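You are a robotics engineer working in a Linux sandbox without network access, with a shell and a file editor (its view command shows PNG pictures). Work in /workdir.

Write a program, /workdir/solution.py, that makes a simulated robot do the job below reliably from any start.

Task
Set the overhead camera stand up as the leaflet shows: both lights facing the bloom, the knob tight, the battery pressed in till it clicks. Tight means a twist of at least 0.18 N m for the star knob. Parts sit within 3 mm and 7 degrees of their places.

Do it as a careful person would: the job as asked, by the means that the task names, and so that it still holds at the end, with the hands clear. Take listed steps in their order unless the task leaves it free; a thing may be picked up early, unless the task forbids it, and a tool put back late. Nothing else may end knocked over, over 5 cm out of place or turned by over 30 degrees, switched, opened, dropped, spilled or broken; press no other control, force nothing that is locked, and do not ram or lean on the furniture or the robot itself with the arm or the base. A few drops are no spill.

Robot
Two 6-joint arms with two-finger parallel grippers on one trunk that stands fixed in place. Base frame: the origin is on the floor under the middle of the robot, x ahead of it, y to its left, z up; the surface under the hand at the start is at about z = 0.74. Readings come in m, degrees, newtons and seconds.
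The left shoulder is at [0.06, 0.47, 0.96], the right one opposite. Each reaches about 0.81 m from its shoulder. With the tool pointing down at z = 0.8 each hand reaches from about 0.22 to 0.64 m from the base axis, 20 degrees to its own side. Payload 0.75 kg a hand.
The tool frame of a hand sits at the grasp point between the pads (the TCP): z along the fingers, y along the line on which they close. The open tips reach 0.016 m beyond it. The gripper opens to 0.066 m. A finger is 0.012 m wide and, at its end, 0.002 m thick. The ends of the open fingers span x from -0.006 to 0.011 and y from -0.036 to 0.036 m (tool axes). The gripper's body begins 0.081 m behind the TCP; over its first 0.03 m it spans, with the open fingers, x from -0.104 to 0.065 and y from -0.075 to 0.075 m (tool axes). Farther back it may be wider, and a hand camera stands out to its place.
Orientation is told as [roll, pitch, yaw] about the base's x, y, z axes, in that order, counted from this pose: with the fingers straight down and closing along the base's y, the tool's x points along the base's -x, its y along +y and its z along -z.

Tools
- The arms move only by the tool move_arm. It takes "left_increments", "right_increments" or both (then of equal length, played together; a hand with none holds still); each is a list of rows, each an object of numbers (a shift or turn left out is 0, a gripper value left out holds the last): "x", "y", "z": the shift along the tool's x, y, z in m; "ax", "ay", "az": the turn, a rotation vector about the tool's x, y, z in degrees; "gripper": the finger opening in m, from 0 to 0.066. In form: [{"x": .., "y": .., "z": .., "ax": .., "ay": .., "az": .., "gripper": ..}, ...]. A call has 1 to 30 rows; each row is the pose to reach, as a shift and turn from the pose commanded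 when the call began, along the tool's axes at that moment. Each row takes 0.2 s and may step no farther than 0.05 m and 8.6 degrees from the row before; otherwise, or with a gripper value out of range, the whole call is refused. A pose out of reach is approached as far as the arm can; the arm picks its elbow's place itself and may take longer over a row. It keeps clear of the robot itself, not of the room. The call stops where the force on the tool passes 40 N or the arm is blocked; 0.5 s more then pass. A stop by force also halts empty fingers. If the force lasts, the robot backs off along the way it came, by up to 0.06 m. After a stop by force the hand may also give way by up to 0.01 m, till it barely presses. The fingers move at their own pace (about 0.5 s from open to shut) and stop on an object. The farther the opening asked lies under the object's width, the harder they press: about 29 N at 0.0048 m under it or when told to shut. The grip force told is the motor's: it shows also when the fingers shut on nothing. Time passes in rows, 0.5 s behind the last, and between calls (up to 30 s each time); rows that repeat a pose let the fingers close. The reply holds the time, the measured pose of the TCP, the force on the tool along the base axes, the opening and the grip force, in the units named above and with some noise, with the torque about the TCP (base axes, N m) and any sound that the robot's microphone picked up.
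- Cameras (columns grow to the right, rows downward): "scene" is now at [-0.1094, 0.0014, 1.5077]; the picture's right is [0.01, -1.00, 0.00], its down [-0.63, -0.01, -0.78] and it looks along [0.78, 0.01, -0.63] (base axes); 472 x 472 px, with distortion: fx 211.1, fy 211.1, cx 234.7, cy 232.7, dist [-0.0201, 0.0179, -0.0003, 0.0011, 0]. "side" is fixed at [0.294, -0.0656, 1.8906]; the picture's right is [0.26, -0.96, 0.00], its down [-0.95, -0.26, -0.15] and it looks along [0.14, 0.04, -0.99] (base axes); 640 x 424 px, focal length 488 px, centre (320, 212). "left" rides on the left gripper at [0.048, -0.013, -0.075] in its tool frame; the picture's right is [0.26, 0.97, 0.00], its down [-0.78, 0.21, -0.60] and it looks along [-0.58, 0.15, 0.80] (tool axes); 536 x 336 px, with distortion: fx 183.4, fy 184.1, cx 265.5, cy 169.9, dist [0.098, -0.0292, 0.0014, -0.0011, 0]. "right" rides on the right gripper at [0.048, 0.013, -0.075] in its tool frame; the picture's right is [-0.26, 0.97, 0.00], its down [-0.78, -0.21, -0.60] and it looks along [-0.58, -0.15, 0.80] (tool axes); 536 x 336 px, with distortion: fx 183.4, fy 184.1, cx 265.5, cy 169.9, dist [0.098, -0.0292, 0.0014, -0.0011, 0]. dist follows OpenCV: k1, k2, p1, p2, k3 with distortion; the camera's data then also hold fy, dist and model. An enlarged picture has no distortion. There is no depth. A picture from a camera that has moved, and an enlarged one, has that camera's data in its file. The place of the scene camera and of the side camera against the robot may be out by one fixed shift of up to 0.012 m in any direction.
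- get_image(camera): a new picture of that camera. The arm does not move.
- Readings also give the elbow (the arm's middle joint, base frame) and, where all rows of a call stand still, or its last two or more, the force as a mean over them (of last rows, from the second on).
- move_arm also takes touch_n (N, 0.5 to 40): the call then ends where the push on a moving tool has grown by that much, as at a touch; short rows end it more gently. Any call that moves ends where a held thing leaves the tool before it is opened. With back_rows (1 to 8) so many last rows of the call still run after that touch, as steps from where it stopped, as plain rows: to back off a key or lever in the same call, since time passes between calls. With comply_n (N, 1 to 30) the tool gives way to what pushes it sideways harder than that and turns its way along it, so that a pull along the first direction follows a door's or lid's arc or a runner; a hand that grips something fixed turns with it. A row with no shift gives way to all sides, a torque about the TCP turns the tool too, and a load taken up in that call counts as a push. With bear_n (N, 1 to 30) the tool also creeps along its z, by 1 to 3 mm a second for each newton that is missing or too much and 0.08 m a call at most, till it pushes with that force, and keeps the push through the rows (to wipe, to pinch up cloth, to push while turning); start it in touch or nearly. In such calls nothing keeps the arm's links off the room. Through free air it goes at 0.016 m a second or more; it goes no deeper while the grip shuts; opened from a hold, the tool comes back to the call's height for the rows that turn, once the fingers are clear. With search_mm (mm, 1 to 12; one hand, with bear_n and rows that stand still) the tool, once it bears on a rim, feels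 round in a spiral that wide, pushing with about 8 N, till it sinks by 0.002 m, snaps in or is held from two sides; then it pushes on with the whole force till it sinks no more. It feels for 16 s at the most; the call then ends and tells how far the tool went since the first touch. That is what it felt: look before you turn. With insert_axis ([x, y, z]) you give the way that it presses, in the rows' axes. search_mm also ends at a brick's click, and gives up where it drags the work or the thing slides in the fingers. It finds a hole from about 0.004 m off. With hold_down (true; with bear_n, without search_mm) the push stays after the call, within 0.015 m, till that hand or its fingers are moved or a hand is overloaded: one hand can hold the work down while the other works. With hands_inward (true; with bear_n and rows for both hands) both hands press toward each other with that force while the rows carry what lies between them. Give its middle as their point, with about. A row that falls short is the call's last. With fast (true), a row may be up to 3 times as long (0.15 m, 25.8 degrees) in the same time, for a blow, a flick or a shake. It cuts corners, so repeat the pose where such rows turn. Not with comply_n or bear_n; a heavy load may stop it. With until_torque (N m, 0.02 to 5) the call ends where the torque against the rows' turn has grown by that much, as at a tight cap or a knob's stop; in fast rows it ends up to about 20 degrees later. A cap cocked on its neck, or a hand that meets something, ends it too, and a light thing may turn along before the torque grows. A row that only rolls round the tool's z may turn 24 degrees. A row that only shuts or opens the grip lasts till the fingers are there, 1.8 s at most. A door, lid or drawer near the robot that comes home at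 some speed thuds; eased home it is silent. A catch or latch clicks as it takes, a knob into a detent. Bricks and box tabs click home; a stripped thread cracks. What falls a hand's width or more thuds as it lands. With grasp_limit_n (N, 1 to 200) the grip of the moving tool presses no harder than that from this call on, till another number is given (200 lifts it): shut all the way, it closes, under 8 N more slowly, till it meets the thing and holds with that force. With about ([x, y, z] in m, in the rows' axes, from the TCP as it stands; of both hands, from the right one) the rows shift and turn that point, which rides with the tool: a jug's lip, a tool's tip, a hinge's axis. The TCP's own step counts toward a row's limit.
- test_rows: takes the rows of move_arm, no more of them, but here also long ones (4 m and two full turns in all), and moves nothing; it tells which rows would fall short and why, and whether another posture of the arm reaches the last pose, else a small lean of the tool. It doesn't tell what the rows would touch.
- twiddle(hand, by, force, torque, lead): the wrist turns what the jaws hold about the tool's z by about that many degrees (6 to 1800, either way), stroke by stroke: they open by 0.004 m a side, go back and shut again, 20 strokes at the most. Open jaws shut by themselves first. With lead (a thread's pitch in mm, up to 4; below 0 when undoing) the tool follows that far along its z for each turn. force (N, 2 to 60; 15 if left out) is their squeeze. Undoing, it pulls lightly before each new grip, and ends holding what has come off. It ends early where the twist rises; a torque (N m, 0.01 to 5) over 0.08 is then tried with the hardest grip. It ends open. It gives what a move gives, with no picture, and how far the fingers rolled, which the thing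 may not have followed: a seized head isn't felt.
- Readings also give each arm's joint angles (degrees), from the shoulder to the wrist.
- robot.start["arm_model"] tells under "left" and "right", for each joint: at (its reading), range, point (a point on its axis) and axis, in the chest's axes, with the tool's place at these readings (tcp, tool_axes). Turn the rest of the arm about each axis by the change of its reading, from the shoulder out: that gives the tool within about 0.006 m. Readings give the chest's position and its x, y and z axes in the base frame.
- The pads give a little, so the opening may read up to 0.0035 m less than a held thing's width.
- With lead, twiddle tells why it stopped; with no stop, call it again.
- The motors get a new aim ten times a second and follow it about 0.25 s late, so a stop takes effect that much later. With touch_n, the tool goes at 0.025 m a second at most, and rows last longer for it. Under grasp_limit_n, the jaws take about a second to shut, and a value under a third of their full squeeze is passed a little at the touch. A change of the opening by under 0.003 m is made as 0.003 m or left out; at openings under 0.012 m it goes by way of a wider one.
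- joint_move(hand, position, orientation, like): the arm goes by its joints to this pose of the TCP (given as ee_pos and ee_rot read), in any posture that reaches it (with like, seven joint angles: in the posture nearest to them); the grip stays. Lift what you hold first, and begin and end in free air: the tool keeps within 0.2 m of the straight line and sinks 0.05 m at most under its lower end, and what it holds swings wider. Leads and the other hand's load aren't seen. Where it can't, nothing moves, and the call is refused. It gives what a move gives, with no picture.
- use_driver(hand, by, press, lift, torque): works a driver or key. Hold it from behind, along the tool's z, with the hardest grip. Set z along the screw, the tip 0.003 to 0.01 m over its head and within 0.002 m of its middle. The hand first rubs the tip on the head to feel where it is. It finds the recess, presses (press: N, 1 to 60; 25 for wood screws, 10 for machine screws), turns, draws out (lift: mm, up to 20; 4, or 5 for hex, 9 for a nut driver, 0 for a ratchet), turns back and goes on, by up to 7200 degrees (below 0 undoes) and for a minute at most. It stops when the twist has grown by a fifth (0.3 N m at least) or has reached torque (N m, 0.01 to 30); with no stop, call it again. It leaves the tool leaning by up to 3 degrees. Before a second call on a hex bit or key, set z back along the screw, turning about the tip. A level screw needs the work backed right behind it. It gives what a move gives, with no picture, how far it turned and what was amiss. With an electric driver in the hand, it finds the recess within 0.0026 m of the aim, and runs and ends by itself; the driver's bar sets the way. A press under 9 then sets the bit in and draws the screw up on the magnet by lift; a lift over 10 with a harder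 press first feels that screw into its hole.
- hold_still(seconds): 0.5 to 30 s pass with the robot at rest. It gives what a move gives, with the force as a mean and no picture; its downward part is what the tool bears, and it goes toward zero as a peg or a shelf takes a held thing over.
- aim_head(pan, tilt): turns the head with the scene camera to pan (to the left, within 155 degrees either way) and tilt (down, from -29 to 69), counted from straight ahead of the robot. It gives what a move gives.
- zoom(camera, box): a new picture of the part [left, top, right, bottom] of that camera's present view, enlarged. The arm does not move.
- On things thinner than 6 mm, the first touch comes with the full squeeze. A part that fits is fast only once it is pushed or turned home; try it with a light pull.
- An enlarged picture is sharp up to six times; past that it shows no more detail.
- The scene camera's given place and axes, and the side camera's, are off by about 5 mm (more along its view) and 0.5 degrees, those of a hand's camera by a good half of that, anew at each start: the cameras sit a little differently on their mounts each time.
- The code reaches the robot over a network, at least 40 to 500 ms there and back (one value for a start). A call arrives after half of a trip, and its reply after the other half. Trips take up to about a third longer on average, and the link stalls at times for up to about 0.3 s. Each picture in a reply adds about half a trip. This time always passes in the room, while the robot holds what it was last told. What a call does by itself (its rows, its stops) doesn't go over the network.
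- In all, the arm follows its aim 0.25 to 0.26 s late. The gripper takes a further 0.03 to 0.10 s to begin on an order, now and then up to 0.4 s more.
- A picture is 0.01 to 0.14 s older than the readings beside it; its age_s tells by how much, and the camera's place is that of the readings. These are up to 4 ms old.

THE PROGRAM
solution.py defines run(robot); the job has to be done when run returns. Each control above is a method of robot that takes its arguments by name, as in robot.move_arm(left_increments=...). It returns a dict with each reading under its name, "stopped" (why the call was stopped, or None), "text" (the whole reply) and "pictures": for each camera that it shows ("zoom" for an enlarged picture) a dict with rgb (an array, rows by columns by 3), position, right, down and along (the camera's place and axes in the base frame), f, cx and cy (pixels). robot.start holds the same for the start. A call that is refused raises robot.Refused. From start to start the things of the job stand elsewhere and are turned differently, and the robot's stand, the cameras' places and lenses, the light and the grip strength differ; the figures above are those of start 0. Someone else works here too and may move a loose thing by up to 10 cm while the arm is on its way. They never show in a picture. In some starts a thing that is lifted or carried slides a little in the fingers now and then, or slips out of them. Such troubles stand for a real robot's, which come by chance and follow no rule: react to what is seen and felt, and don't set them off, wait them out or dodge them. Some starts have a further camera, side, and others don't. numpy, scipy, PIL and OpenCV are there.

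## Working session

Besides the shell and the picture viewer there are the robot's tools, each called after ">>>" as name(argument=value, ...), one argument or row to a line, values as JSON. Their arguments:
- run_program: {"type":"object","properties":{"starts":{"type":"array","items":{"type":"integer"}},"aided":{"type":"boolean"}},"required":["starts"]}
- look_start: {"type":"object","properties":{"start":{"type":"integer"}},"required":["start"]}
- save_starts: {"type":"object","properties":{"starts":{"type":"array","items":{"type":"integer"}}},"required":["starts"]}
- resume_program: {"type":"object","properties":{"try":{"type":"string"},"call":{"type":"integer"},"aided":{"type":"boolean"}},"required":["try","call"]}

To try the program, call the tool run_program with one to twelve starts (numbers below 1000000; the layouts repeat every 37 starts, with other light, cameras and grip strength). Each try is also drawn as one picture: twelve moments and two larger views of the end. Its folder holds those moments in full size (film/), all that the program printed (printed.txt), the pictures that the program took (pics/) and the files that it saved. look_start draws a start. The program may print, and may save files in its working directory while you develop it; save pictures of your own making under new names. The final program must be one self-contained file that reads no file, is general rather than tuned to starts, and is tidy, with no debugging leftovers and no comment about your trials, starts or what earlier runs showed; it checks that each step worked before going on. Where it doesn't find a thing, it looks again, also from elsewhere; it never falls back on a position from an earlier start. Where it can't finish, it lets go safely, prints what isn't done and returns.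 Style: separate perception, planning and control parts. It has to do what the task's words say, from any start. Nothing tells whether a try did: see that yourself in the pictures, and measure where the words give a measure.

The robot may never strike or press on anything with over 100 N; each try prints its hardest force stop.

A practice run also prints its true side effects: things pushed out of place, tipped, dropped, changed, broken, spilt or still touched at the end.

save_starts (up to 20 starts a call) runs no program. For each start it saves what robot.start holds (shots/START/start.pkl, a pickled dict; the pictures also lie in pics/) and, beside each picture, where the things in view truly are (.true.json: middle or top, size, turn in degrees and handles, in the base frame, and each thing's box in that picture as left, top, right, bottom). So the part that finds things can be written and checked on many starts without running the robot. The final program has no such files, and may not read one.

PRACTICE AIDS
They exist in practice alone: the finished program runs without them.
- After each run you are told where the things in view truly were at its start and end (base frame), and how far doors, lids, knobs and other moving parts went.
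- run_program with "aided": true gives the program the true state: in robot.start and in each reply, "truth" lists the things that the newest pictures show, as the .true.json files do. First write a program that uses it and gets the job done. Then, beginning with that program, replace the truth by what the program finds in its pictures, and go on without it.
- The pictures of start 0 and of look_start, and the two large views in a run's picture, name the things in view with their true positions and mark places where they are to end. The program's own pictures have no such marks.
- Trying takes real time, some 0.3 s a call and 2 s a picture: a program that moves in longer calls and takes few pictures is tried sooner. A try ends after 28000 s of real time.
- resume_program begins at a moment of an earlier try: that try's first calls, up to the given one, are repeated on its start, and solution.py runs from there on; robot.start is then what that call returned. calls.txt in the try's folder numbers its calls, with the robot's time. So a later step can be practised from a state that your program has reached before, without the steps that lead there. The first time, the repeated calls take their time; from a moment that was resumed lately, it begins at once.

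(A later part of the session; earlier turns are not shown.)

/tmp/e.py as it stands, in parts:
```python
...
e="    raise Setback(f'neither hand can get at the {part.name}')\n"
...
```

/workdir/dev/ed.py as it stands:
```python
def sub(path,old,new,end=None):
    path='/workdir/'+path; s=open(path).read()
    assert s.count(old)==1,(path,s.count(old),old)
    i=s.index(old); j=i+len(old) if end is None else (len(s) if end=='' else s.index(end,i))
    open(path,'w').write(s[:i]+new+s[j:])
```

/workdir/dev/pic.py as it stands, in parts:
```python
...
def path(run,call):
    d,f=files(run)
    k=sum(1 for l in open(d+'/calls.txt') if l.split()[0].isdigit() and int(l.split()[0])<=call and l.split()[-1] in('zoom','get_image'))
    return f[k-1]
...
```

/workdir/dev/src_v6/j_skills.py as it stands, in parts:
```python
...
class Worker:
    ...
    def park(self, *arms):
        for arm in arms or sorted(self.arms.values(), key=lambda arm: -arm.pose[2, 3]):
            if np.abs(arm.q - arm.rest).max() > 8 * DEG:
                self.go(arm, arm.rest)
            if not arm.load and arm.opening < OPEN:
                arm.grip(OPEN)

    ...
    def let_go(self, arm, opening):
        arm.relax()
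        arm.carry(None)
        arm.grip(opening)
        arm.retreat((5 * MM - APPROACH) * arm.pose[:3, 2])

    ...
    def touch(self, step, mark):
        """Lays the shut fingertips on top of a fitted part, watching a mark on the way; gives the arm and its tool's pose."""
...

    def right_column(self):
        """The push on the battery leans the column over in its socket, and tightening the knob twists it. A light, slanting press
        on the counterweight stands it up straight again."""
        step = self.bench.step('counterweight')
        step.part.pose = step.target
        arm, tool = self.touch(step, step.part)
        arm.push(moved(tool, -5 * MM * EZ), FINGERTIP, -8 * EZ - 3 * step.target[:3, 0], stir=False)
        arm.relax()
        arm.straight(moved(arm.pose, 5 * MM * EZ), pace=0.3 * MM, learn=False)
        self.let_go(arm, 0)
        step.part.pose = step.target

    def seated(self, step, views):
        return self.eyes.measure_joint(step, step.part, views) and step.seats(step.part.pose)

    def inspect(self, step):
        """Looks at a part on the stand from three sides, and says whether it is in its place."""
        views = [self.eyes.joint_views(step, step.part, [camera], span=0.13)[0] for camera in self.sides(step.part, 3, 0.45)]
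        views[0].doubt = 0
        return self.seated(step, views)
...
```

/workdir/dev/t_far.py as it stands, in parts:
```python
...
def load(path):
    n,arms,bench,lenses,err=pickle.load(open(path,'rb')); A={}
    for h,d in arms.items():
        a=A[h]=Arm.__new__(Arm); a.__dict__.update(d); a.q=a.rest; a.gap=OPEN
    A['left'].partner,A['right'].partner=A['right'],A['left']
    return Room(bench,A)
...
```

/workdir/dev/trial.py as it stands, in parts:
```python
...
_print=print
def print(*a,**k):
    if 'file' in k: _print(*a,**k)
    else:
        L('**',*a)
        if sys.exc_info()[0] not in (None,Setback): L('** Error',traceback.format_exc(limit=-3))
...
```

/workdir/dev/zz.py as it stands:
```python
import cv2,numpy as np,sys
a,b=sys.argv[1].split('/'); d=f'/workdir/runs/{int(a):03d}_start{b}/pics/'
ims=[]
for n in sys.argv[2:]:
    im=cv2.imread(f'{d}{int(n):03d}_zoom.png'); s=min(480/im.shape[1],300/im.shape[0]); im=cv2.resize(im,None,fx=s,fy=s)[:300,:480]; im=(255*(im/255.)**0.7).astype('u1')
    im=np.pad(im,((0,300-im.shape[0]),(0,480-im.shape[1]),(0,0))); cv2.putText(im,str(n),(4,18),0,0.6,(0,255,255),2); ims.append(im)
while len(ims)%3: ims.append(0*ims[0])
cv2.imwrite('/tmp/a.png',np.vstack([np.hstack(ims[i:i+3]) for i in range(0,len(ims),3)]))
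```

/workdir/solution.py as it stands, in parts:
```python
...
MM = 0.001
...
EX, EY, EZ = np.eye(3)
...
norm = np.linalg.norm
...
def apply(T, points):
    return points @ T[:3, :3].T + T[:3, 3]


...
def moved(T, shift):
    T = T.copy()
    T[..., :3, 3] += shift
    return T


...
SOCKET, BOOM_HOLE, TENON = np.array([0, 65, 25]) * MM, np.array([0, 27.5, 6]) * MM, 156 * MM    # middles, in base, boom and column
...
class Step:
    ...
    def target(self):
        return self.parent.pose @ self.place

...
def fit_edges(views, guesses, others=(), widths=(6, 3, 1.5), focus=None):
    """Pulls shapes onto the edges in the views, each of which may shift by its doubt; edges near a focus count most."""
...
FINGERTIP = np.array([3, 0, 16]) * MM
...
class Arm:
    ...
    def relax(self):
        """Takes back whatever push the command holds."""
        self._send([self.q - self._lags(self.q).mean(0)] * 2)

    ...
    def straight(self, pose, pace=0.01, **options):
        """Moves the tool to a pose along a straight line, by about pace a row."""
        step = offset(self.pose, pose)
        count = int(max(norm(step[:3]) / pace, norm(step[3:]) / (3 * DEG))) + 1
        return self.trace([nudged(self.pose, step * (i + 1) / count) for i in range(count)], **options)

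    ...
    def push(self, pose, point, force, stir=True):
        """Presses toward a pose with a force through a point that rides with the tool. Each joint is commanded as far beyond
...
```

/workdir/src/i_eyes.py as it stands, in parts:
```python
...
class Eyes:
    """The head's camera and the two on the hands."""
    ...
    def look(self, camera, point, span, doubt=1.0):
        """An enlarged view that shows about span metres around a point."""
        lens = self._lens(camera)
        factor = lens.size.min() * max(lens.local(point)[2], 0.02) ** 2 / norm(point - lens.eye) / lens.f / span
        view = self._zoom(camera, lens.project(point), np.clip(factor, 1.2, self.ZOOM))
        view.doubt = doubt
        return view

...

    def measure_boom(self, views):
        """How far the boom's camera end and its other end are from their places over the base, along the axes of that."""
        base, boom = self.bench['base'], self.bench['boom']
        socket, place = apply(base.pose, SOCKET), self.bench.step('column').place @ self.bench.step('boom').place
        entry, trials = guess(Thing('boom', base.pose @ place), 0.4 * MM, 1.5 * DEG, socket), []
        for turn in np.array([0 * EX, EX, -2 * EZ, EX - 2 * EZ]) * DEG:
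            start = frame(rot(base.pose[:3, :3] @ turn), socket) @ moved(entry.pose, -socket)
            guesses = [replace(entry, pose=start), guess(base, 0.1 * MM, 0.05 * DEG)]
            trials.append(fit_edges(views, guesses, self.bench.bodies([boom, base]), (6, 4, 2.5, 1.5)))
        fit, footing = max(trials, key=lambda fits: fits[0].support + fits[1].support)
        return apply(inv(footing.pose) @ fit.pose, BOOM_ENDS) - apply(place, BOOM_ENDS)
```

```bash
cd /workdir && python3 - <<'E'
import sys; sys.path.insert(0,'dev')
from ed import sub
sub('src/i_eyes.py',"def measure_boom(self, views):","def measure_boom(self):")
sub('src/i_eyes.py',"""        socket, place = apply(base.pose, SOCKET), self.bench.step('column').place""","""        view = self.look('scene', (base.middle + boom.middle) / 2, 0.32, doubt=3)
        socket, place = apply(base.pose, SOCKET), self.bench.step('column').place""")
sub('src/i_eyes.py',"trials.append(fit_edges(views, guesses,","trials.append(fit_edges([view], guesses,")
sub('src/j_skills.py',"    def right_column(self):",'''    def right_column(self):
        """The push on the battery leans the column over in its socket, and tightening the knob twists it. Light, slanting presses
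        on the counterweight stand it up again, till the boom is seen to be straight over the base."""
        step = self.bench.step('counterweight')
        for _ in range(5):
            self.park()
            misses = self.eyes.measure_boom()
            if norm(misses, axis=1).max() < 1.8 * MM:
                return
            slant = np.clip(3 - 0.6 * misses[0, 0] / MM, 0, 6)
            step.part.pose = step.target
            arm, tool = self.touch(step, step.part)
            arm.push(moved(tool, -5 * MM * EZ), FINGERTIP, -7 * EZ - slant * step.target[:3, 0], stir=False)
            arm.relax()
            arm.straight(moved(arm.pose, 5 * MM * EZ), pace=0.3 * MM, learn=False)
            self.let_go(arm, 0)
            step.part.pose = step.target

''',"    def seated(self")
E
bash dev/build.sh; python3 dev/unused.py; diff dev/final_v6.py solution.py
python3 - <<'E'
import sys,glob,pickle; sys.path.insert(0,'/workdir/dev')
import trial; from trial import *
os.chdir('/tmp')
for f in sorted(glob.glob('/workdir/runs/086_start396/m/*.pkl'))[:3]:
    views,bench,truth,tag=pickle.load(open(f,'rb')); e=Eyes.__new__(Eyes); e.bench=bench; e.look=lambda *a,**k:views[-1]
    t=time.time(); r=e.measure_boom()*1e3; trial._print(tag,*r,round(time.time()-t,1))
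E
```

```text
3021 solution.py
longest 138 0
['"""What is known of a sort of part. Its z runs up from its foot as it sits in the finished stand."""', '"""The poses on a way that rises a little, runs level, and comes down at the end of a shift."""', 'scatter, so two joints do the aiming, with a run-up from above, and then the shoulder alone does the', '"""Places the column by the loose boom, which shows far better: it runs from its socket through the ']
560a561
> BOOM_ENDS = np.array([[0, -77.5, 30], [0, 83.5, 22]]) * MM    # the middles of camera and counterweight, in the boom
2389a2391,2403
>     def measure_boom(self):
>         """How far the boom's camera end and its other end are from their places over the base, along the axes of that."""
>         base, boom = self.bench['base'], self.bench['boom']
>         view = self.look('scene', (base.middle + boom.middle) / 2, 0.32, doubt=3)
>         socket, place = apply(base.pose, SOCKET), self.bench.step('column').place @ self.bench.step('boom').place
>         entry, trials = guess(Thing('boom', base.pose @ place), 0.4 * MM, 1.5 * DEG, socket), []
>         for turn in np.array([0 * EX, EX, -2 * EZ, EX - 2 * EZ]) * DEG:
>             start = frame(rot(base.pose[:3, :3] @ turn), socket) @ moved(entry.pose, -socket)
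>             guesses = [replace(entry, pose=start), guess(base, 0.1 * MM, 0.05 * DEG)]
>             trials.append(fit_edges([view], guesses, self.bench.bodies([boom, base]), (6, 4, 2.5, 1.5)))
>         fit, footing = max(trials, key=lambda fits: fits[0].support + fits[1].support)
>         return apply(inv(footing.pose) @ fit.pose, BOOM_ENDS) - apply(place, BOOM_ENDS)
> 
2703,2704c2717,2718
<         """The push on the battery leans the column over in its socket, and tightening the knob twists it. A light, slanting press
<         on the counterweight stands it up straight again."""
---
>         """The push on the battery leans the column over in its socket, and tightening the knob twists it. Light, slanting presses
>         on the counterweight stand it up again, till the boom is seen to be straight over the base."""
2706,2712c2720,2732
<         step.part.pose = step.target
<         arm, tool = self.touch(step, step.part)
<         arm.push(moved(tool, -5 * MM * EZ), FINGERTIP, -8 * EZ - 3 * step.target[:3, 0], stir=False)
<         arm.relax()
<         arm.straight(moved(arm.pose, 5 * MM * EZ), pace=0.3 * MM, learn=False)
<         self.let_go(arm, 0)
<         step.part.pose = step.target
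---
>         for _ in range(5):
>             self.park()
>             misses = self.eyes.measure_boom()
>             if norm(misses, axis=1).max() < 1.8 * MM:
>                 return
>             slant = np.clip(3 - 0.6 * misses[0, 0] / MM, 0, 6)
>             step.part.pose = step.target
>             arm, tool = self.touch(step, step.part)
>             arm.push(moved(tool, -5 * MM * EZ), FINGERTIP, -7 * EZ - slant * step.target[:3, 0], stir=False)
>             arm.relax()
>             arm.straight(moved(arm.pose, 5 * MM * EZ), pace=0.3 * MM, learn=False)
>             self.let_go(arm, 0)
>             step.part.pose = step.target
r0 start [-0.9 -3.2 -1.8] [ 1.2 -3.1  1.3] 0.2
r0 s3.3 d9 [-0.7 -2.5 -1.5] [ 1.2 -2.4  1.1] 0.2
r0 s3.3 d9 [-0.1 -1.5 -0.8] [ 0.7 -1.5  0.8] 0.2
```

>>> run_program(
  starts=[409,410,411,412,413,414,415,416],
)

```text
start 409: the program ran to its end; ended at 1842 s after 1010 calls; force stops 0; side effects: none; picture: runs/087_start409/film.png
truly, at the start (base frame, m): camera stand base middle [0.484, 0.099, 0.762], turned 172.0 degrees; turntable plinth middle [0.303, 0.358, 0.768], turned -89.0 degrees; sample bloom middle [0.302, 0.443, 0.769], turned -89.0 degrees; mini panel light middle [0.368, -0.44, 0.748], turned -42.0 degrees; mini panel light middle [0.475, -0.31, 0.791], turned -90.0 degrees; square column middle [0.483, 0.395, 0.845], turned -89.0 degrees; boom arm middle [0.399, 0.514, 0.772], turned -89.0 degrees; counterweight middle [0.37, 0.324, 0.768], turned -166.0 degrees; cube camera middle [0.34, -0.195, 0.767], turned -90.0 degrees; microphone middle [0.409, -0.42, 0.751], turned 33.0 degrees; star knob middle [0.466, 0.333, 0.771], turned 149.0 degrees; camera battery middle [0.298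, -0.169, 0.765], turned -109.0 degrees; camera gear board middle [0.405, -0.25, 0.753], turned -90.0 degrees; stand parts board middle [0.402, 0.434, 0.764], turned -89.0 degrees; camera stand leaflet middle [0.763, -0.218, 0.873], turned -93.0 degrees
truly, at the end (base frame, m): camera stand base middle [0.374, 0.021, 0.762], turned -27.0 degrees; turntable plinth middle [0.356, -0.014, 0.76], turned 16.0 degrees; sample bloom middle [0.356, -0.014, 0.781], turned -44.0 degrees; mini panel light middle [0.271, 0.028, 0.799], turned -26.0 degrees; mini panel light middle [0.441, -0.057, 0.799], turned 153.0 degrees; square column middle [0.402, 0.079, 0.837], turned 63.0 degrees; boom arm middle [0.39, 0.054, 0.914], turned -27.0 degrees; counterweight middle [0.428, 0.129, 0.922], turned 177.0 degrees; cube camera middle [0.355, -0.015, 0.92], turned -27.0 degrees; microphone middle [0.378, 0.032, 0.931], turned 35.0 degrees; star knob middle [0.402, 0.079, 0.925], turned -137.0 degrees; camera battery middle [0.354, -0.016, 0.943], turned 152.0 degrees; stand parts board middle [0.402, 0.434, 0.764], turned -89.0 degrees
The stand is set up.

start 410: the program ran to its end; ended at 1604 s after 860 calls; force stops 0; side effects: none; picture: runs/087_start410/film.png
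truly, at the start (base frame, m): camera stand base middle [0.459, 0.068, 0.762], turned 28.0 degrees; turntable plinth middle [0.353, 0.366, 0.768], turned -94.0 degrees; sample bloom middle [0.358, 0.45, 0.769], turned -94.0 degrees; mini panel light middle [0.552, -0.181, 0.791], turned -100.0 degrees; mini panel light middle [0.478, -0.355, 0.766], turned 85.0 degrees; square column middle [0.535, 0.389, 0.845], turned -94.0 degrees; boom arm middle [0.46, 0.514, 0.772], turned -94.0 degrees; counterweight middle [0.457, 0.446, 0.768], turned -35.0 degrees; cube camera middle [0.317, -0.383, 0.763], turned 38.0 degrees; microphone middle [0.388, -0.413, 0.75], turned -52.0 degrees; star knob middle [0.538, 0.324, 0.771], turned 169.0 degrees; camera battery middle [0.325, -0.144, 0.754], turned 127.0 degrees; camera gear board middle [0.472, -0.227, 0.753], turned -100.0 degrees; stand parts board middle [0.457, 0.434, 0.764], turned -94.0 degrees
truly, at the end (base frame, m): camera stand base middle [0.371, 0.003, 0.762], turned -15.0 degrees; turntable plinth middle [0.361, -0.035, 0.76], turned 111.0 degrees; sample bloom middle [0.36, -0.035, 0.781], turned 117.0 degrees; mini panel light middle [0.452, -0.061, 0.799], turned 164.0 degrees; mini panel light middle [0.269, -0.012, 0.799], turned -15.0 degrees; square column middle [0.388, 0.065, 0.837], turned -104.0 degrees; boom arm middle [0.381, 0.039, 0.914], turned -15.0 degrees; counterweight middle [0.402, 0.12, 0.922], turned -69.0 degrees; cube camera middle [0.361, -0.036, 0.921], turned 167.0 degrees; microphone middle [0.375, 0.015, 0.931], turned 94.0 degrees; star knob middle [0.388, 0.065, 0.925], turned -123.0 degrees; camera battery middle [0.361, -0.036, 0.943], turned -14.0 degrees
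The stand is set up.

start 411: the program ran to its end; ended at 1780 s after 928 calls; force stops 0; side effects: none; picture: runs/087_start411/film.png
truly, at the start (base frame, m): camera stand base middle [0.529, -0.015, 0.762], turned -86.0 degrees; turntable plinth middle [0.361, 0.267, 0.768], turned -87.0 degrees; sample bloom middle [0.357, 0.352, 0.769], turned -87.0 degrees; mini panel light middle [0.531, -0.245, 0.791], turned -84.0 degrees; mini panel light middle [0.543, -0.364, 0.791], turned -84.0 degrees; square column middle [0.539, 0.311, 0.845], turned -87.0 degrees; boom arm middle [0.451, 0.427, 0.772], turned -87.0 degrees; counterweight middle [0.426, 0.289, 0.768], turned 16.0 degrees; cube camera middle [0.41, -0.483, 0.763], turned -88.0 degrees; microphone middle [0.551, -0.494, 0.75], turned 46.0 degrees; star knob middle [0.676, 0.247, 0.753], turned 167.0 degrees; camera battery middle [0.454, -0.421, 0.765], turned 31.0 degrees; camera gear board middle [0.468, -0.312, 0.753], turned -84.0 degrees; stand parts board middle [0.457, 0.347, 0.764], turned -87.0 degrees
truly, at the end (base frame, m): camera stand base middle [0.361, -0.031, 0.762], turned 0.0 degrees; turntable plinth middle [0.361, -0.071, 0.76], turned 170.0 degrees; sample bloom middle [0.361, -0.071, 0.781], turned 0.0 degrees; mini panel light middle [0.456, -0.071, 0.799], turned 180.0 degrees; mini panel light middle [0.266, -0.071, 0.799], turned 0.0 degrees; square column middle [0.361, 0.033, 0.837], turned 0.0 degrees; boom arm middle [0.361, 0.006, 0.914], turned -1.0 degrees; counterweight middle [0.362, 0.089, 0.922], turned -9.0 degrees; cube camera middle [0.36, -0.072, 0.92], turned 0.0 degrees; microphone middle [0.361, -0.019, 0.931],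 turned 81.0 degrees; star knob middle [0.361, 0.033, 0.925], turned -48.0 degrees; camera battery middle [0.36, -0.073, 0.943], turned -180.0 degrees
Setback: the knob is not where it was.
Setback: the left arm stopped in row 16 (left hand): the held thing left the tool; the commanded pose is now the measured one.
The stand is set up.

start 412: the program ran to its end; ended at 1600 s after 860 calls; force stops 0; side effects: none; picture: runs/087_start412/film.png
truly, at the start (base frame, m): camera stand base middle [0.444, -0.032, 0.762], turned -22.0 degrees; turntable plinth middle [0.355, 0.215, 0.768], turned -90.0 degrees; sample bloom middle [0.355, 0.3, 0.769], turned -90.0 degrees; mini panel light middle [0.377, -0.466, 0.748], turned 20.0 degrees; mini panel light middle [0.429, -0.553, 0.748], turned 40.0 degrees; square column middle [0.535, 0.25, 0.845], turned -90.0 degrees; boom arm middle [0.452, 0.37, 0.772], turned -90.0 degrees; counterweight middle [0.422, 0.27, 0.768], turned 141.0 degrees; cube camera middle [0.505, -0.482, 0.763], turned -81.0 degrees; microphone middle [0.562, -0.486, 0.75], turned 122.0 degrees; star knob middle [0.413, 0.439, 0.753], turned -9.0 degrees; camera battery middle [0.326, -0.337, 0.765], turned 158.0 degrees; camera gear board middle [0.425, -0.314, 0.753], turned -94.0 degrees; stand parts board middle [0.455, 0.29, 0.764], turned -90.0 degrees
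truly, at the end (base frame, m): camera stand base middle [0.378, -0.018, 0.762], turned -11.0 degrees; turntable plinth middle [0.37, -0.058, 0.76], turned -49.0 degrees; sample bloom middle [0.37, -0.058, 0.781], turned 142.0 degrees; mini panel light middle [0.276, -0.039, 0.799], turned -12.0 degrees; mini panel light middle [0.463, -0.076, 0.799], turned 169.0 degrees; square column middle [0.39, 0.045, 0.837], turned -11.0 degrees; boom arm middle [0.385, 0.017, 0.914], turned -11.0 degrees; counterweight middle [0.401, 0.1, 0.923], turned 163.0 degrees; cube camera middle [0.37, -0.058, 0.92], turned -11.0 degrees; microphone middle [0.38, -0.007, 0.93], turned 71.0 degrees; star knob middle [0.39, 0.044, 0.925], turned 60.0 degrees; camera battery middle [0.37, -0.058, 0.943], turned 169.0 degrees
The stand is set up.

start 413: the program ran to its end; ended at 810 s after 500 calls; force stops 0; side effects: none; picture: runs/087_start413/film.png
truly, at the start (base frame, m): camera stand base middle [0.554, 0.052, 0.762], turned 102.0 degrees; turntable plinth middle [0.364, 0.359, 0.768], turned -85.0 degrees; sample bloom middle [0.356, 0.444, 0.769], turned -85.0 degrees; mini panel light middle [0.609, -0.381, 0.748], turned 174.0 degrees; mini panel light middle [0.335, -0.164, 0.766], turned 110.0 degrees; square column middle [0.54, 0.41, 0.845], turned -85.0 degrees; boom arm middle [0.374, 0.573, 0.768], turned 119.0 degrees; counterweight middle [0.632, 0.344, 0.757], turned -91.0 degrees; cube camera middle [0.306, -0.29, 0.763], turned 16.0 degrees; microphone middle [0.43, -0.376, 0.75], turned 82.0 degrees; star knob middle [0.493, 0.344, 0.771], turned 64.0 degrees; camera battery middle [0.304, -0.356, 0.747], turned 125.0 degrees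; stand parts board middle [0.457, 0.443, 0.764], turned -85.0 degrees; camera gear board middle [0.467, -0.225, 0.753], turned -88.0 degrees
truly, at the end (base frame, m): camera stand base middle [0.367, -0.008, 0.762], turned 0.0 degrees; turntable plinth middle [0.617, 0.252, 0.75], turned -163.0 degrees; sample bloom middle [0.356, 0.444, 0.769], turned -85.0 degrees; mini panel light middle [0.609, -0.381, 0.748], turned 174.0 degrees; mini panel light middle [0.447, -0.48, 0.748], turned 180.0 degrees; square column middle [0.54, 0.41, 0.845], turned -85.0 degrees; boom arm middle [0.374, 0.573, 0.768], turned 119.0 degrees; counterweight middle [0.632, 0.344, 0.757], turned -91.0 degrees; cube camera middle [0.306, -0.29, 0.763], turned 16.0 degrees; microphone middle [0.43, -0.376, 0.75], turned 82.0 degrees; star knob middle [0.493, 0.344, 0.771], turned 64.0 degrees; camera battery middle [0.304, -0.356, 0.747], turned 125.0 degrees
Setback: the plinth or its place does not show.
Setback: the plinth is not where it was.
Setback: the plinth is not where it was.
Setback: the plinth is not where it was.
Setback: the plinth is not where it was.
Setback: the plinth or its place does not show.
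Setback: the plinth is not where it was.
Setback: the plinth is not where it was.
Not done: plinth, bloom, light, light, column, boom, knob, counterweight, camera, battery, microphone.

start 414: the program ran to its end; ended at 1518 s after 848 calls; force stops 0; side effects: none; picture: runs/087_start414/film.png
truly, at the start (base frame, m): camera stand base middle [0.452, 0.024, 0.762], turned -83.0 degrees; turntable plinth middle [0.363, 0.284, 0.768], turned -85.0 degrees; sample bloom middle [0.356, 0.368, 0.769], turned -85.0 degrees; mini panel light middle [0.379, -0.451, 0.748], turned -5.0 degrees; mini panel light middle [0.503, -0.456, 0.748], turned -35.0 degrees; square column middle [0.54, 0.333, 0.845], turned -85.0 degrees; boom arm middle [0.425, 0.479, 0.772], turned -67.0 degrees; counterweight middle [0.618, 0.305, 0.759], turned -56.0 degrees; cube camera middle [0.437, -0.224, 0.767], turned -79.0 degrees; microphone middle [0.319, -0.373, 0.75], turned 2.0 degrees; star knob middle [0.59, 0.393, 0.771], turned -75.0 degrees; camera battery middle [0.496, -0.36, 0.765], turned 109.0 degrees; camera gear board middle [0.511, -0.266, 0.753], turned -79.0 degrees; blue linen napkin middle [0.627, -0.56, 0.76], its own corners [[0.614, -0.562, 0.741], [0.555, -0.616, 0.741], [0.644, -0.592, 0.787], [0.743, -0.537, 0.741]], 16% lying open; camera stand leaflet middle [0.81, -0.237, 0.873], turned -98.0 degrees; stand parts board middle [0.457, 0.367, 0.764], turned -85.0 degrees
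truly, at the end (base frame, m): camera stand base middle [0.364, -0.014, 0.762], turned -1.0 degrees; turntable plinth middle [0.363, -0.054, 0.76], turned 145.0 degrees; sample bloom middle [0.363, -0.054, 0.781], turned -15.0 degrees; mini panel light middle [0.268, -0.053, 0.799], turned -1.0 degrees; mini panel light middle [0.458, -0.057, 0.799], turned 178.0 degrees; square column middle [0.365, 0.05, 0.837], turned -1.0 degrees; boom arm middle [0.365, 0.022, 0.914], turned -1.0 degrees; counterweight middle [0.366, 0.106, 0.922], turned -71.0 degrees; cube camera middle [0.362, -0.055, 0.92], turned -1.0 degrees; microphone middle [0.364, -0.003, 0.931], turned 112.0 degrees; star knob middle [0.365, 0.05, 0.925], turned -55.0 degrees; camera battery middle [0.362, -0.056, 0.943], turned 179.0 degrees
The stand is set up.

start 415: the program ran to its end; ended at 2013 s after 1026 calls; force stops 0; side effects: none; picture: runs/087_start415/film.png
truly, at the start (base frame, m): camera stand base middle [0.526, -0.049, 0.762], turned 174.0 degrees; turntable plinth middle [0.371, 0.171, 0.768], turned -78.0 degrees; sample bloom middle [0.354, 0.254, 0.769], turned -78.0 degrees; mini panel light middle [0.447, -0.608, 0.748], turned 84.0 degrees; mini panel light middle [0.494, -0.64, 0.758], turned 8.0 degrees; square column middle [0.541, 0.241, 0.845], turned -78.0 degrees; boom arm middle [0.436, 0.342, 0.772], turned -78.0 degrees; counterweight middle [0.46, 0.218, 0.768], turned -25.0 degrees; cube camera middle [0.31, -0.373, 0.765], turned -157.0 degrees; microphone middle [0.502, -0.536, 0.75], turned -109.0 degrees; star knob middle [0.454, 0.281, 0.771], turned 127.0 degrees; camera battery middle [0.372, -0.477, 0.765], turned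 14.0 degrees; camera gear board middle [0.455, -0.4, 0.753], turned -90.0 degrees; stand parts board middle [0.454, 0.264, 0.764], turned -78.0 degrees
truly, at the end (base frame, m): camera stand base middle [0.355, -0.015, 0.762], turned -10.0 degrees; turntable plinth middle [0.349, -0.054, 0.76], turned -50.0 degrees; sample bloom middle [0.349, -0.054, 0.781], turned -130.0 degrees; mini panel light middle [0.442, -0.071, 0.799], turned 171.0 degrees; mini panel light middle [0.255, -0.039, 0.799], turned -10.0 degrees; square column middle [0.366, 0.048, 0.837], turned -100.0 degrees; boom arm middle [0.361, 0.021, 0.914], turned -10.0 degrees; counterweight middle [0.375, 0.104, 0.922], turned -58.0 degrees; cube camera middle [0.348, -0.055, 0.921], turned 170.0 degrees; microphone middle [0.356, -0.003, 0.931], turned 58.0 degrees; star knob middle [0.366, 0.048, 0.925], turned 180.0 degrees; camera battery middle [0.348, -0.055, 0.943], turned 171.0 degrees
Setback: the microphone is not where it was.
The stand is set up.

start 416: the program ran to its end; ended at 2260 s after 1047 calls; force stops 0; side effects: none; picture: runs/087_start416/film.png
truly, at the start (base frame, m): camera stand base middle [0.409, 0.079, 0.762], turned 176.0 degrees; turntable plinth middle [0.31, 0.321, 0.768], turned -88.0 degrees; sample bloom middle [0.307, 0.406, 0.769], turned -88.0 degrees; mini panel light middle [0.505, -0.169, 0.791], turned -88.0 degrees; mini panel light middle [0.44, -0.415, 0.748], turned 143.0 degrees; square column middle [0.489, 0.363, 0.845], turned -88.0 degrees; boom arm middle [0.402, 0.48, 0.772], turned -88.0 degrees; counterweight middle [0.441, 0.295, 0.768], turned -40.0 degrees; cube camera middle [0.334, -0.414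, 0.763], turned 174.0 degrees; microphone middle [0.39, -0.123, 0.769], turned -89.0 degrees; star knob middle [0.409, 0.541, 0.753], turned 109.0 degrees; camera battery middle [0.494, -0.332, 0.765], turned 39.0 degrees; camera gear board middle [0.437, -0.232, 0.753], turned -88.0 degrees; stand parts board middle [0.407, 0.4, 0.764], turned -88.0 degrees; camera stand leaflet middle [0.747, -0.194, 0.873], turned -98.0 degrees
truly, at the end (base frame, m): camera stand base middle [0.365, 0.026, 0.762], turned -21.0 degrees; turntable plinth middle [0.35, -0.011, 0.76], turned 0.0 degrees; sample bloom middle [0.35, -0.011, 0.781], turned -65.0 degrees; mini panel light middle [0.439, -0.045, 0.799], turned 159.0 degrees; mini panel light middle [0.262, 0.022, 0.799], turned -21.0 degrees; square column middle [0.388, 0.086, 0.837], turned -111.0 degrees; boom arm middle [0.377, 0.061, 0.914], turned -22.0 degrees; counterweight middle [0.408, 0.138, 0.922], turned -47.0 degrees; cube camera middle [0.348, -0.012, 0.92], turned -22.0 degrees; microphone middle [0.368, 0.038, 0.931], turned -82.0 degrees; star knob middle [0.388, 0.086, 0.925], turned 109.0 degrees; camera battery middle [0.348, -0.012, 0.943], turned 159.0 degrees; stand parts board middle [0.407, 0.4, 0.764], turned -88.0 degrees
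Setback: the right arm stopped in row 6 (right hand): the held thing left the tool; the commanded pose is now the measured one.
The stand is set up.
```

```bash
cd /workdir && cp solution.py dev/final_v7.py && cp -r src dev/src_v7; cmp solution.py runs/087_start413/solution.py && echo same; ls runs/087_start413/pics | sed 's/.*_//' | sort | uniq -c; awk '{print $1,$2,$4}' runs/087_start413/calls.txt | awk '{if($3==p){n++}else{if(p)printf "%s-%s:%s x%d | ",s,t,p,n; p=$3;s=$1;t=$2;n=1}}END{print s,p,n}' | fold -w 220
```

```text
same
      1 left.json
      1 left.png
      1 right.json
      1 right.png
     12 scene.json
     12 scene.png
      1 side.json
      1 side.png
    271 zoom.json
    271 zoom.png
1-0.8:joint_move x2 | 3-5.6:move_arm x2 | 5-10.7:aim_head x1 | 6-10.8:get_image x1 | 7-10.9:zoom x15 | 22-33.1:move_arm x1 | 23-33.2:zoom x1 | 24-38.8:move_arm x1 | 25-38.9:zoom x1 | 26-44.9:move_arm x1 | 27-45.0:zoom x1
 | 28-50.8:move_arm x1 | 29-50.9:zoom x1 | 30-57.8:move_arm x2 | 32-58.9:zoom x1 | 33-62.2:move_arm x1 | 34-62.3:zoom x1 | 35-69.2:move_arm x2 | 37-71.3:zoom x1 | 38-77.2:move_arm x1 | 39-77.3:zoom x1 | 40-84.2:move_arm 
x2 | 42-88.5:zoom x1 | 43-93.7:move_arm x1 | 44-93.8:zoom x1 | 45-100.8:move_arm x2 | 47-103.1:zoom x1 | 48-107.8:move_arm x1 | 49-107.9:zoom x1 | 50-113.1:move_arm x1 | 51-113.2:zoom x1 | 52-120.2:move_arm x3 | 55-127.3
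:zoom x1 | 56-133.9:move_arm x1 | 57-134.1:zoom x1 | 58-140.6:move_arm x1 | 59-140.7:zoom x1 | 60-147.7:move_arm x2 | 62-148.6:zoom x1 | 63-153.4:move_arm x1 | 64-153.5:zoom x1 | 65-160.7:move_arm x2 | 67-164.4:zoom x1 |
 68-168.0:move_arm x1 | 69-168.1:zoom x1 | 70-175.1:move_arm x2 | 72-176.7:zoom x1 | 73-180.8:move_arm x1 | 74-180.9:zoom x1 | 75-185.9:move_arm x1 | 76-186.0:zoom x1 | 77-190.9:move_arm x1 | 78-191.0:zoom x1 | 79-196.9:
move_arm x1 | 80-197.0:zoom x1 | 81-204.1:move_arm x1 | 82-204.2:zoom x1 | 83-211.1:move_arm x1 | 84-212.2:aim_head x1 | 85-212.3:get_image x1 | 86-212.4:zoom x12 | 98-231.3:move_arm x1 | 99-231.6:zoom x1 | 100-236.5:mov
e_arm x1 | 101-236.6:zoom x1 | 102-242.3:move_arm x1 | 103-242.4:zoom x1 | 104-250.4:move_arm x1 | 105-250.5:zoom x1 | 106-252.2:move_arm x1 | 107-252.3:zoom x1 | 108-254.2:move_arm x3 | 111-258.1:zoom x2 | 113-263.5:mov
e_arm x1 | 114-263.6:zoom x2 | 116-265.7:move_arm x8 | 124-284.4:zoom x1 | 125-286.3:move_arm x1 | 126-286.4:zoom x1 | 127-288.3:move_arm x11 | 138-312.4:aim_head x1 | 139-312.4:get_image x1 | 140-312.6:zoom x12 | 152-32
5.1:move_arm x1 | 153-325.1:zoom x1 | 154-327.0:move_arm x1 | 155-327.1:zoom x1 | 156-329.1:move_arm x10 | 166-352.7:aim_head x1 | 167-352.8:get_image x1 | 168-352.9:zoom x12 | 180-363.4:move_arm x1 | 181-363.6:zoom x2 |
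 183-370.6:move_arm x2 | 185-371.7:zoom x2 | 187-378.1:move_arm x1 | 188-378.2:zoom x2 | 190-382.8:move_arm x1 | 191-383.0:zoom x1 | 192-384.7:move_arm x1 | 193-384.8:zoom x1 | 194-386.7:move_arm x3 | 197-390.5:zoom x2 |
 199-397.5:move_arm x4 | 203-410.5:zoom x6 | 209-413.8:move_arm x1 | 210-413.9:zoom x3 | 213-416.2:move_arm x10 | 223-434.2:zoom x3 | 226-436.5:move_arm x2 | 228-438.2:zoom x2 | 230-439.7:move_arm x2 | 232-442.0:zoom x12
 | 244-452.8:move_arm x2 | 246-456.7:zoom x2 | 248-458.6:move_arm x9 | 257-480.6:aim_head x1 | 258-480.8:get_image x1 | 259-481.0:zoom x12 | 271-490.1:move_arm x1 | 272-490.2:zoom x1 | 273-495.7:move_arm x1 | 274-495.9:z
oom x1 | 275-499.5:move_arm x1 | 276-499.6:zoom x1 | 277-505.4:move_arm x1 | 278-505.5:zoom x1 | 279-507.1:move_arm x1 | 280-507.3:zoom x1 | 281-508.4:move_arm x6 | 287-521.1:aim_head x1 | 288-521.2:get_image x1 | 289-52
1.3:zoom x12 | 301-530.8:move_arm x1 | 302-530.9:zoom x1 | 303-536.4:move_arm x1 | 304-536.5:zoom x1 | 305-540.2:move_arm x1 | 306-540.4:zoom x1 | 307-547.8:move_arm x2 | 309-549.7:zoom x1 | 310-551.4:move_arm x1 | 311-5
51.5:zoom x1 | 312-552.7:move_arm x6 | 318-565.3:aim_head x1 | 319-565.4:get_image x1 | 320-565.5:zoom x12 | 332-574.0:move_arm x1 | 333-574.1:zoom x1 | 334-580.9:move_arm x2 | 336-582.0:zoom x1 | 337-585.4:move_arm x1 |
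 338-585.5:zoom x1 | 339-591.9:move_arm x1 | 340-592.0:zoom x1 | 341-593.6:move_arm x1 | 342-593.7:zoom x1 | 343-594.9:move_arm x6 | 349-607.4:aim_head x1 | 350-607.5:get_image x1 | 351-607.6:zoom x12 | 363-616.9:move_ar
m x1 | 364-617.0:zoom x1 | 365-622.5:move_arm x1 | 366-622.7:zoom x1 | 367-626.4:move_arm x1 | 368-626.5:zoom x1 | 369-631.3:move_arm x1 | 370-631.4:zoom x1 | 371-633.1:move_arm x1 | 372-633.2:zoom x1 | 373-634.4:move_ar
m x6 | 379-647.5:aim_head x1 | 380-647.7:get_image x1 | 381-647.8:zoom x12 | 393-657.1:move_arm x1 | 394-657.2:zoom x1 | 395-662.7:move_arm x1 | 396-662.9:zoom x1 | 397-666.5:move_arm x1 | 398-666.6:zoom x1 | 399-674.0:m
ove_arm x2 | 401-676.5:zoom x1 | 402-678.1:move_arm x1 | 403-678.2:zoom x1 | 404-680.1:move_arm x3 | 407-684.4:zoom x2 | 409-691.1:move_arm x2 | 411-696.8:zoom x20 | 431-708.7:move_arm x1 | 432-708.8:zoom x2 | 434-710.8:
move_arm x7 | 441-728.3:aim_head x1 | 442-728.4:get_image x1 | 443-728.6:zoom x12 | 455-737.8:move_arm x1 | 456-737.9:zoom x1 | 457-743.7:move_arm x1 | 458-743.8:zoom x1 | 459-746.7:move_arm x1 | 460-746.8:zoom x1 | 461-
753.8:move_arm x1 | 462-754.0:zoom x1 | 463-755.7:move_arm x1 | 464-755.8:zoom x1 | 465-757.0:move_arm x6 | 471-770.2:aim_head x1 | 472-770.4:get_image x1 | 473-770.5:zoom x12 | 485-779.8:move_arm x1 | 486-779.9:zoom x1 
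| 487-785.6:move_arm x1 | 488-785.7:zoom x1 | 489-788.6:move_arm x1 | 490-788.7:zoom x1 | 491-794.8:move_arm x1 | 492-794.9:zoom x1 | 493-796.6:move_arm x1 | 494-796.7:zoom x1 | 495 move_arm 6
```

View /workdir/runs/087_start413/film.png

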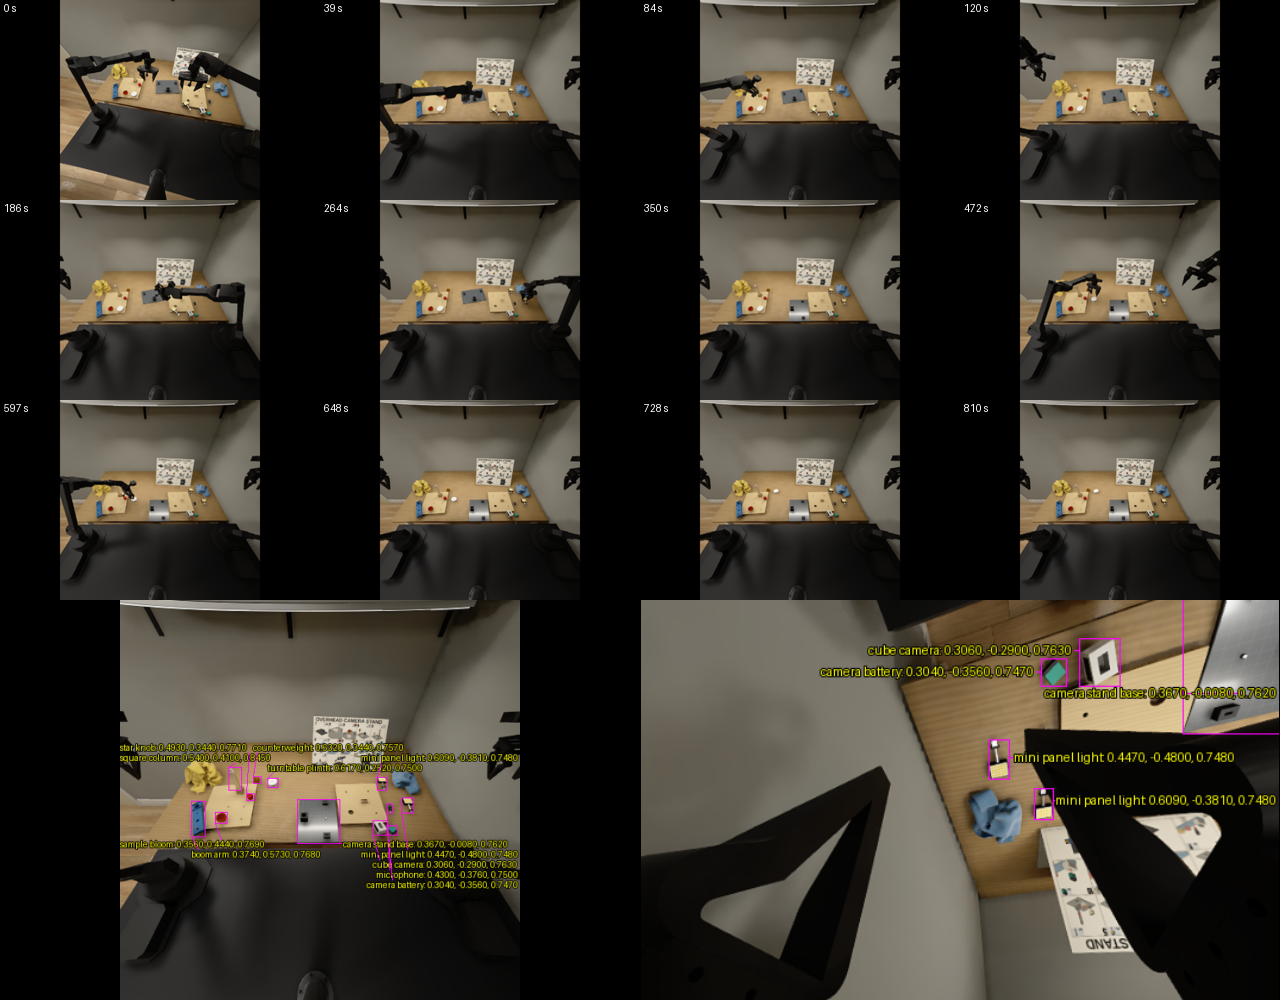

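```bash
cd /workdir && python3 - <<'E'
import glob,os,json
calls=[l.split() for l in open('runs/087_start413/calls.txt')]
pc=[int(c[0]) for c in calls if c[3] in('zoom','get_image')]
fs=sorted(glob.glob('runs/087_start413/pics/*.png'),key=lambda f:int(os.path.basename(f).split('_')[0]))
fs=[f for f in fs if not os.path.basename(f).startswith('000')]
print(len(pc),len(fs),fs[:3])
m={c:int(os.path.basename(f).split('_')[0]) for c,f in zip(pc,fs)}
want=[191,193,203,210,223,228,229,232,233,234,278,280,309,311,340,342,402,403,411,412,413,462,464,492,494]
print({c:m.get(c) for c in want})
sel=[m[c] for c in (193,210,232,233,234,278,280,311,342,403,411,464)]
os.system('python3 dev/zz.py 87/413 '+' '.join(map(str,sel)))
E
```

```text
282 282 ['runs/087_start413/pics/008_scene.png', 'runs/087_start413/pics/009_zoom.png', 'runs/087_start413/pics/010_zoom.png']
{191: 223, 193: 225, 203: 236, 210: 243, 223: 257, 228: 262, 229: 263, 232: 267, 233: 268, 234: 269, 278: 314, 280: 317, 309: 347, 311: 349, 340: 378, 342: 380, 402: None, 403: 443, 411: 452, 412: 453, 413: 454, 462: 504, 464: 506, 492: 535, 494: 537}
```

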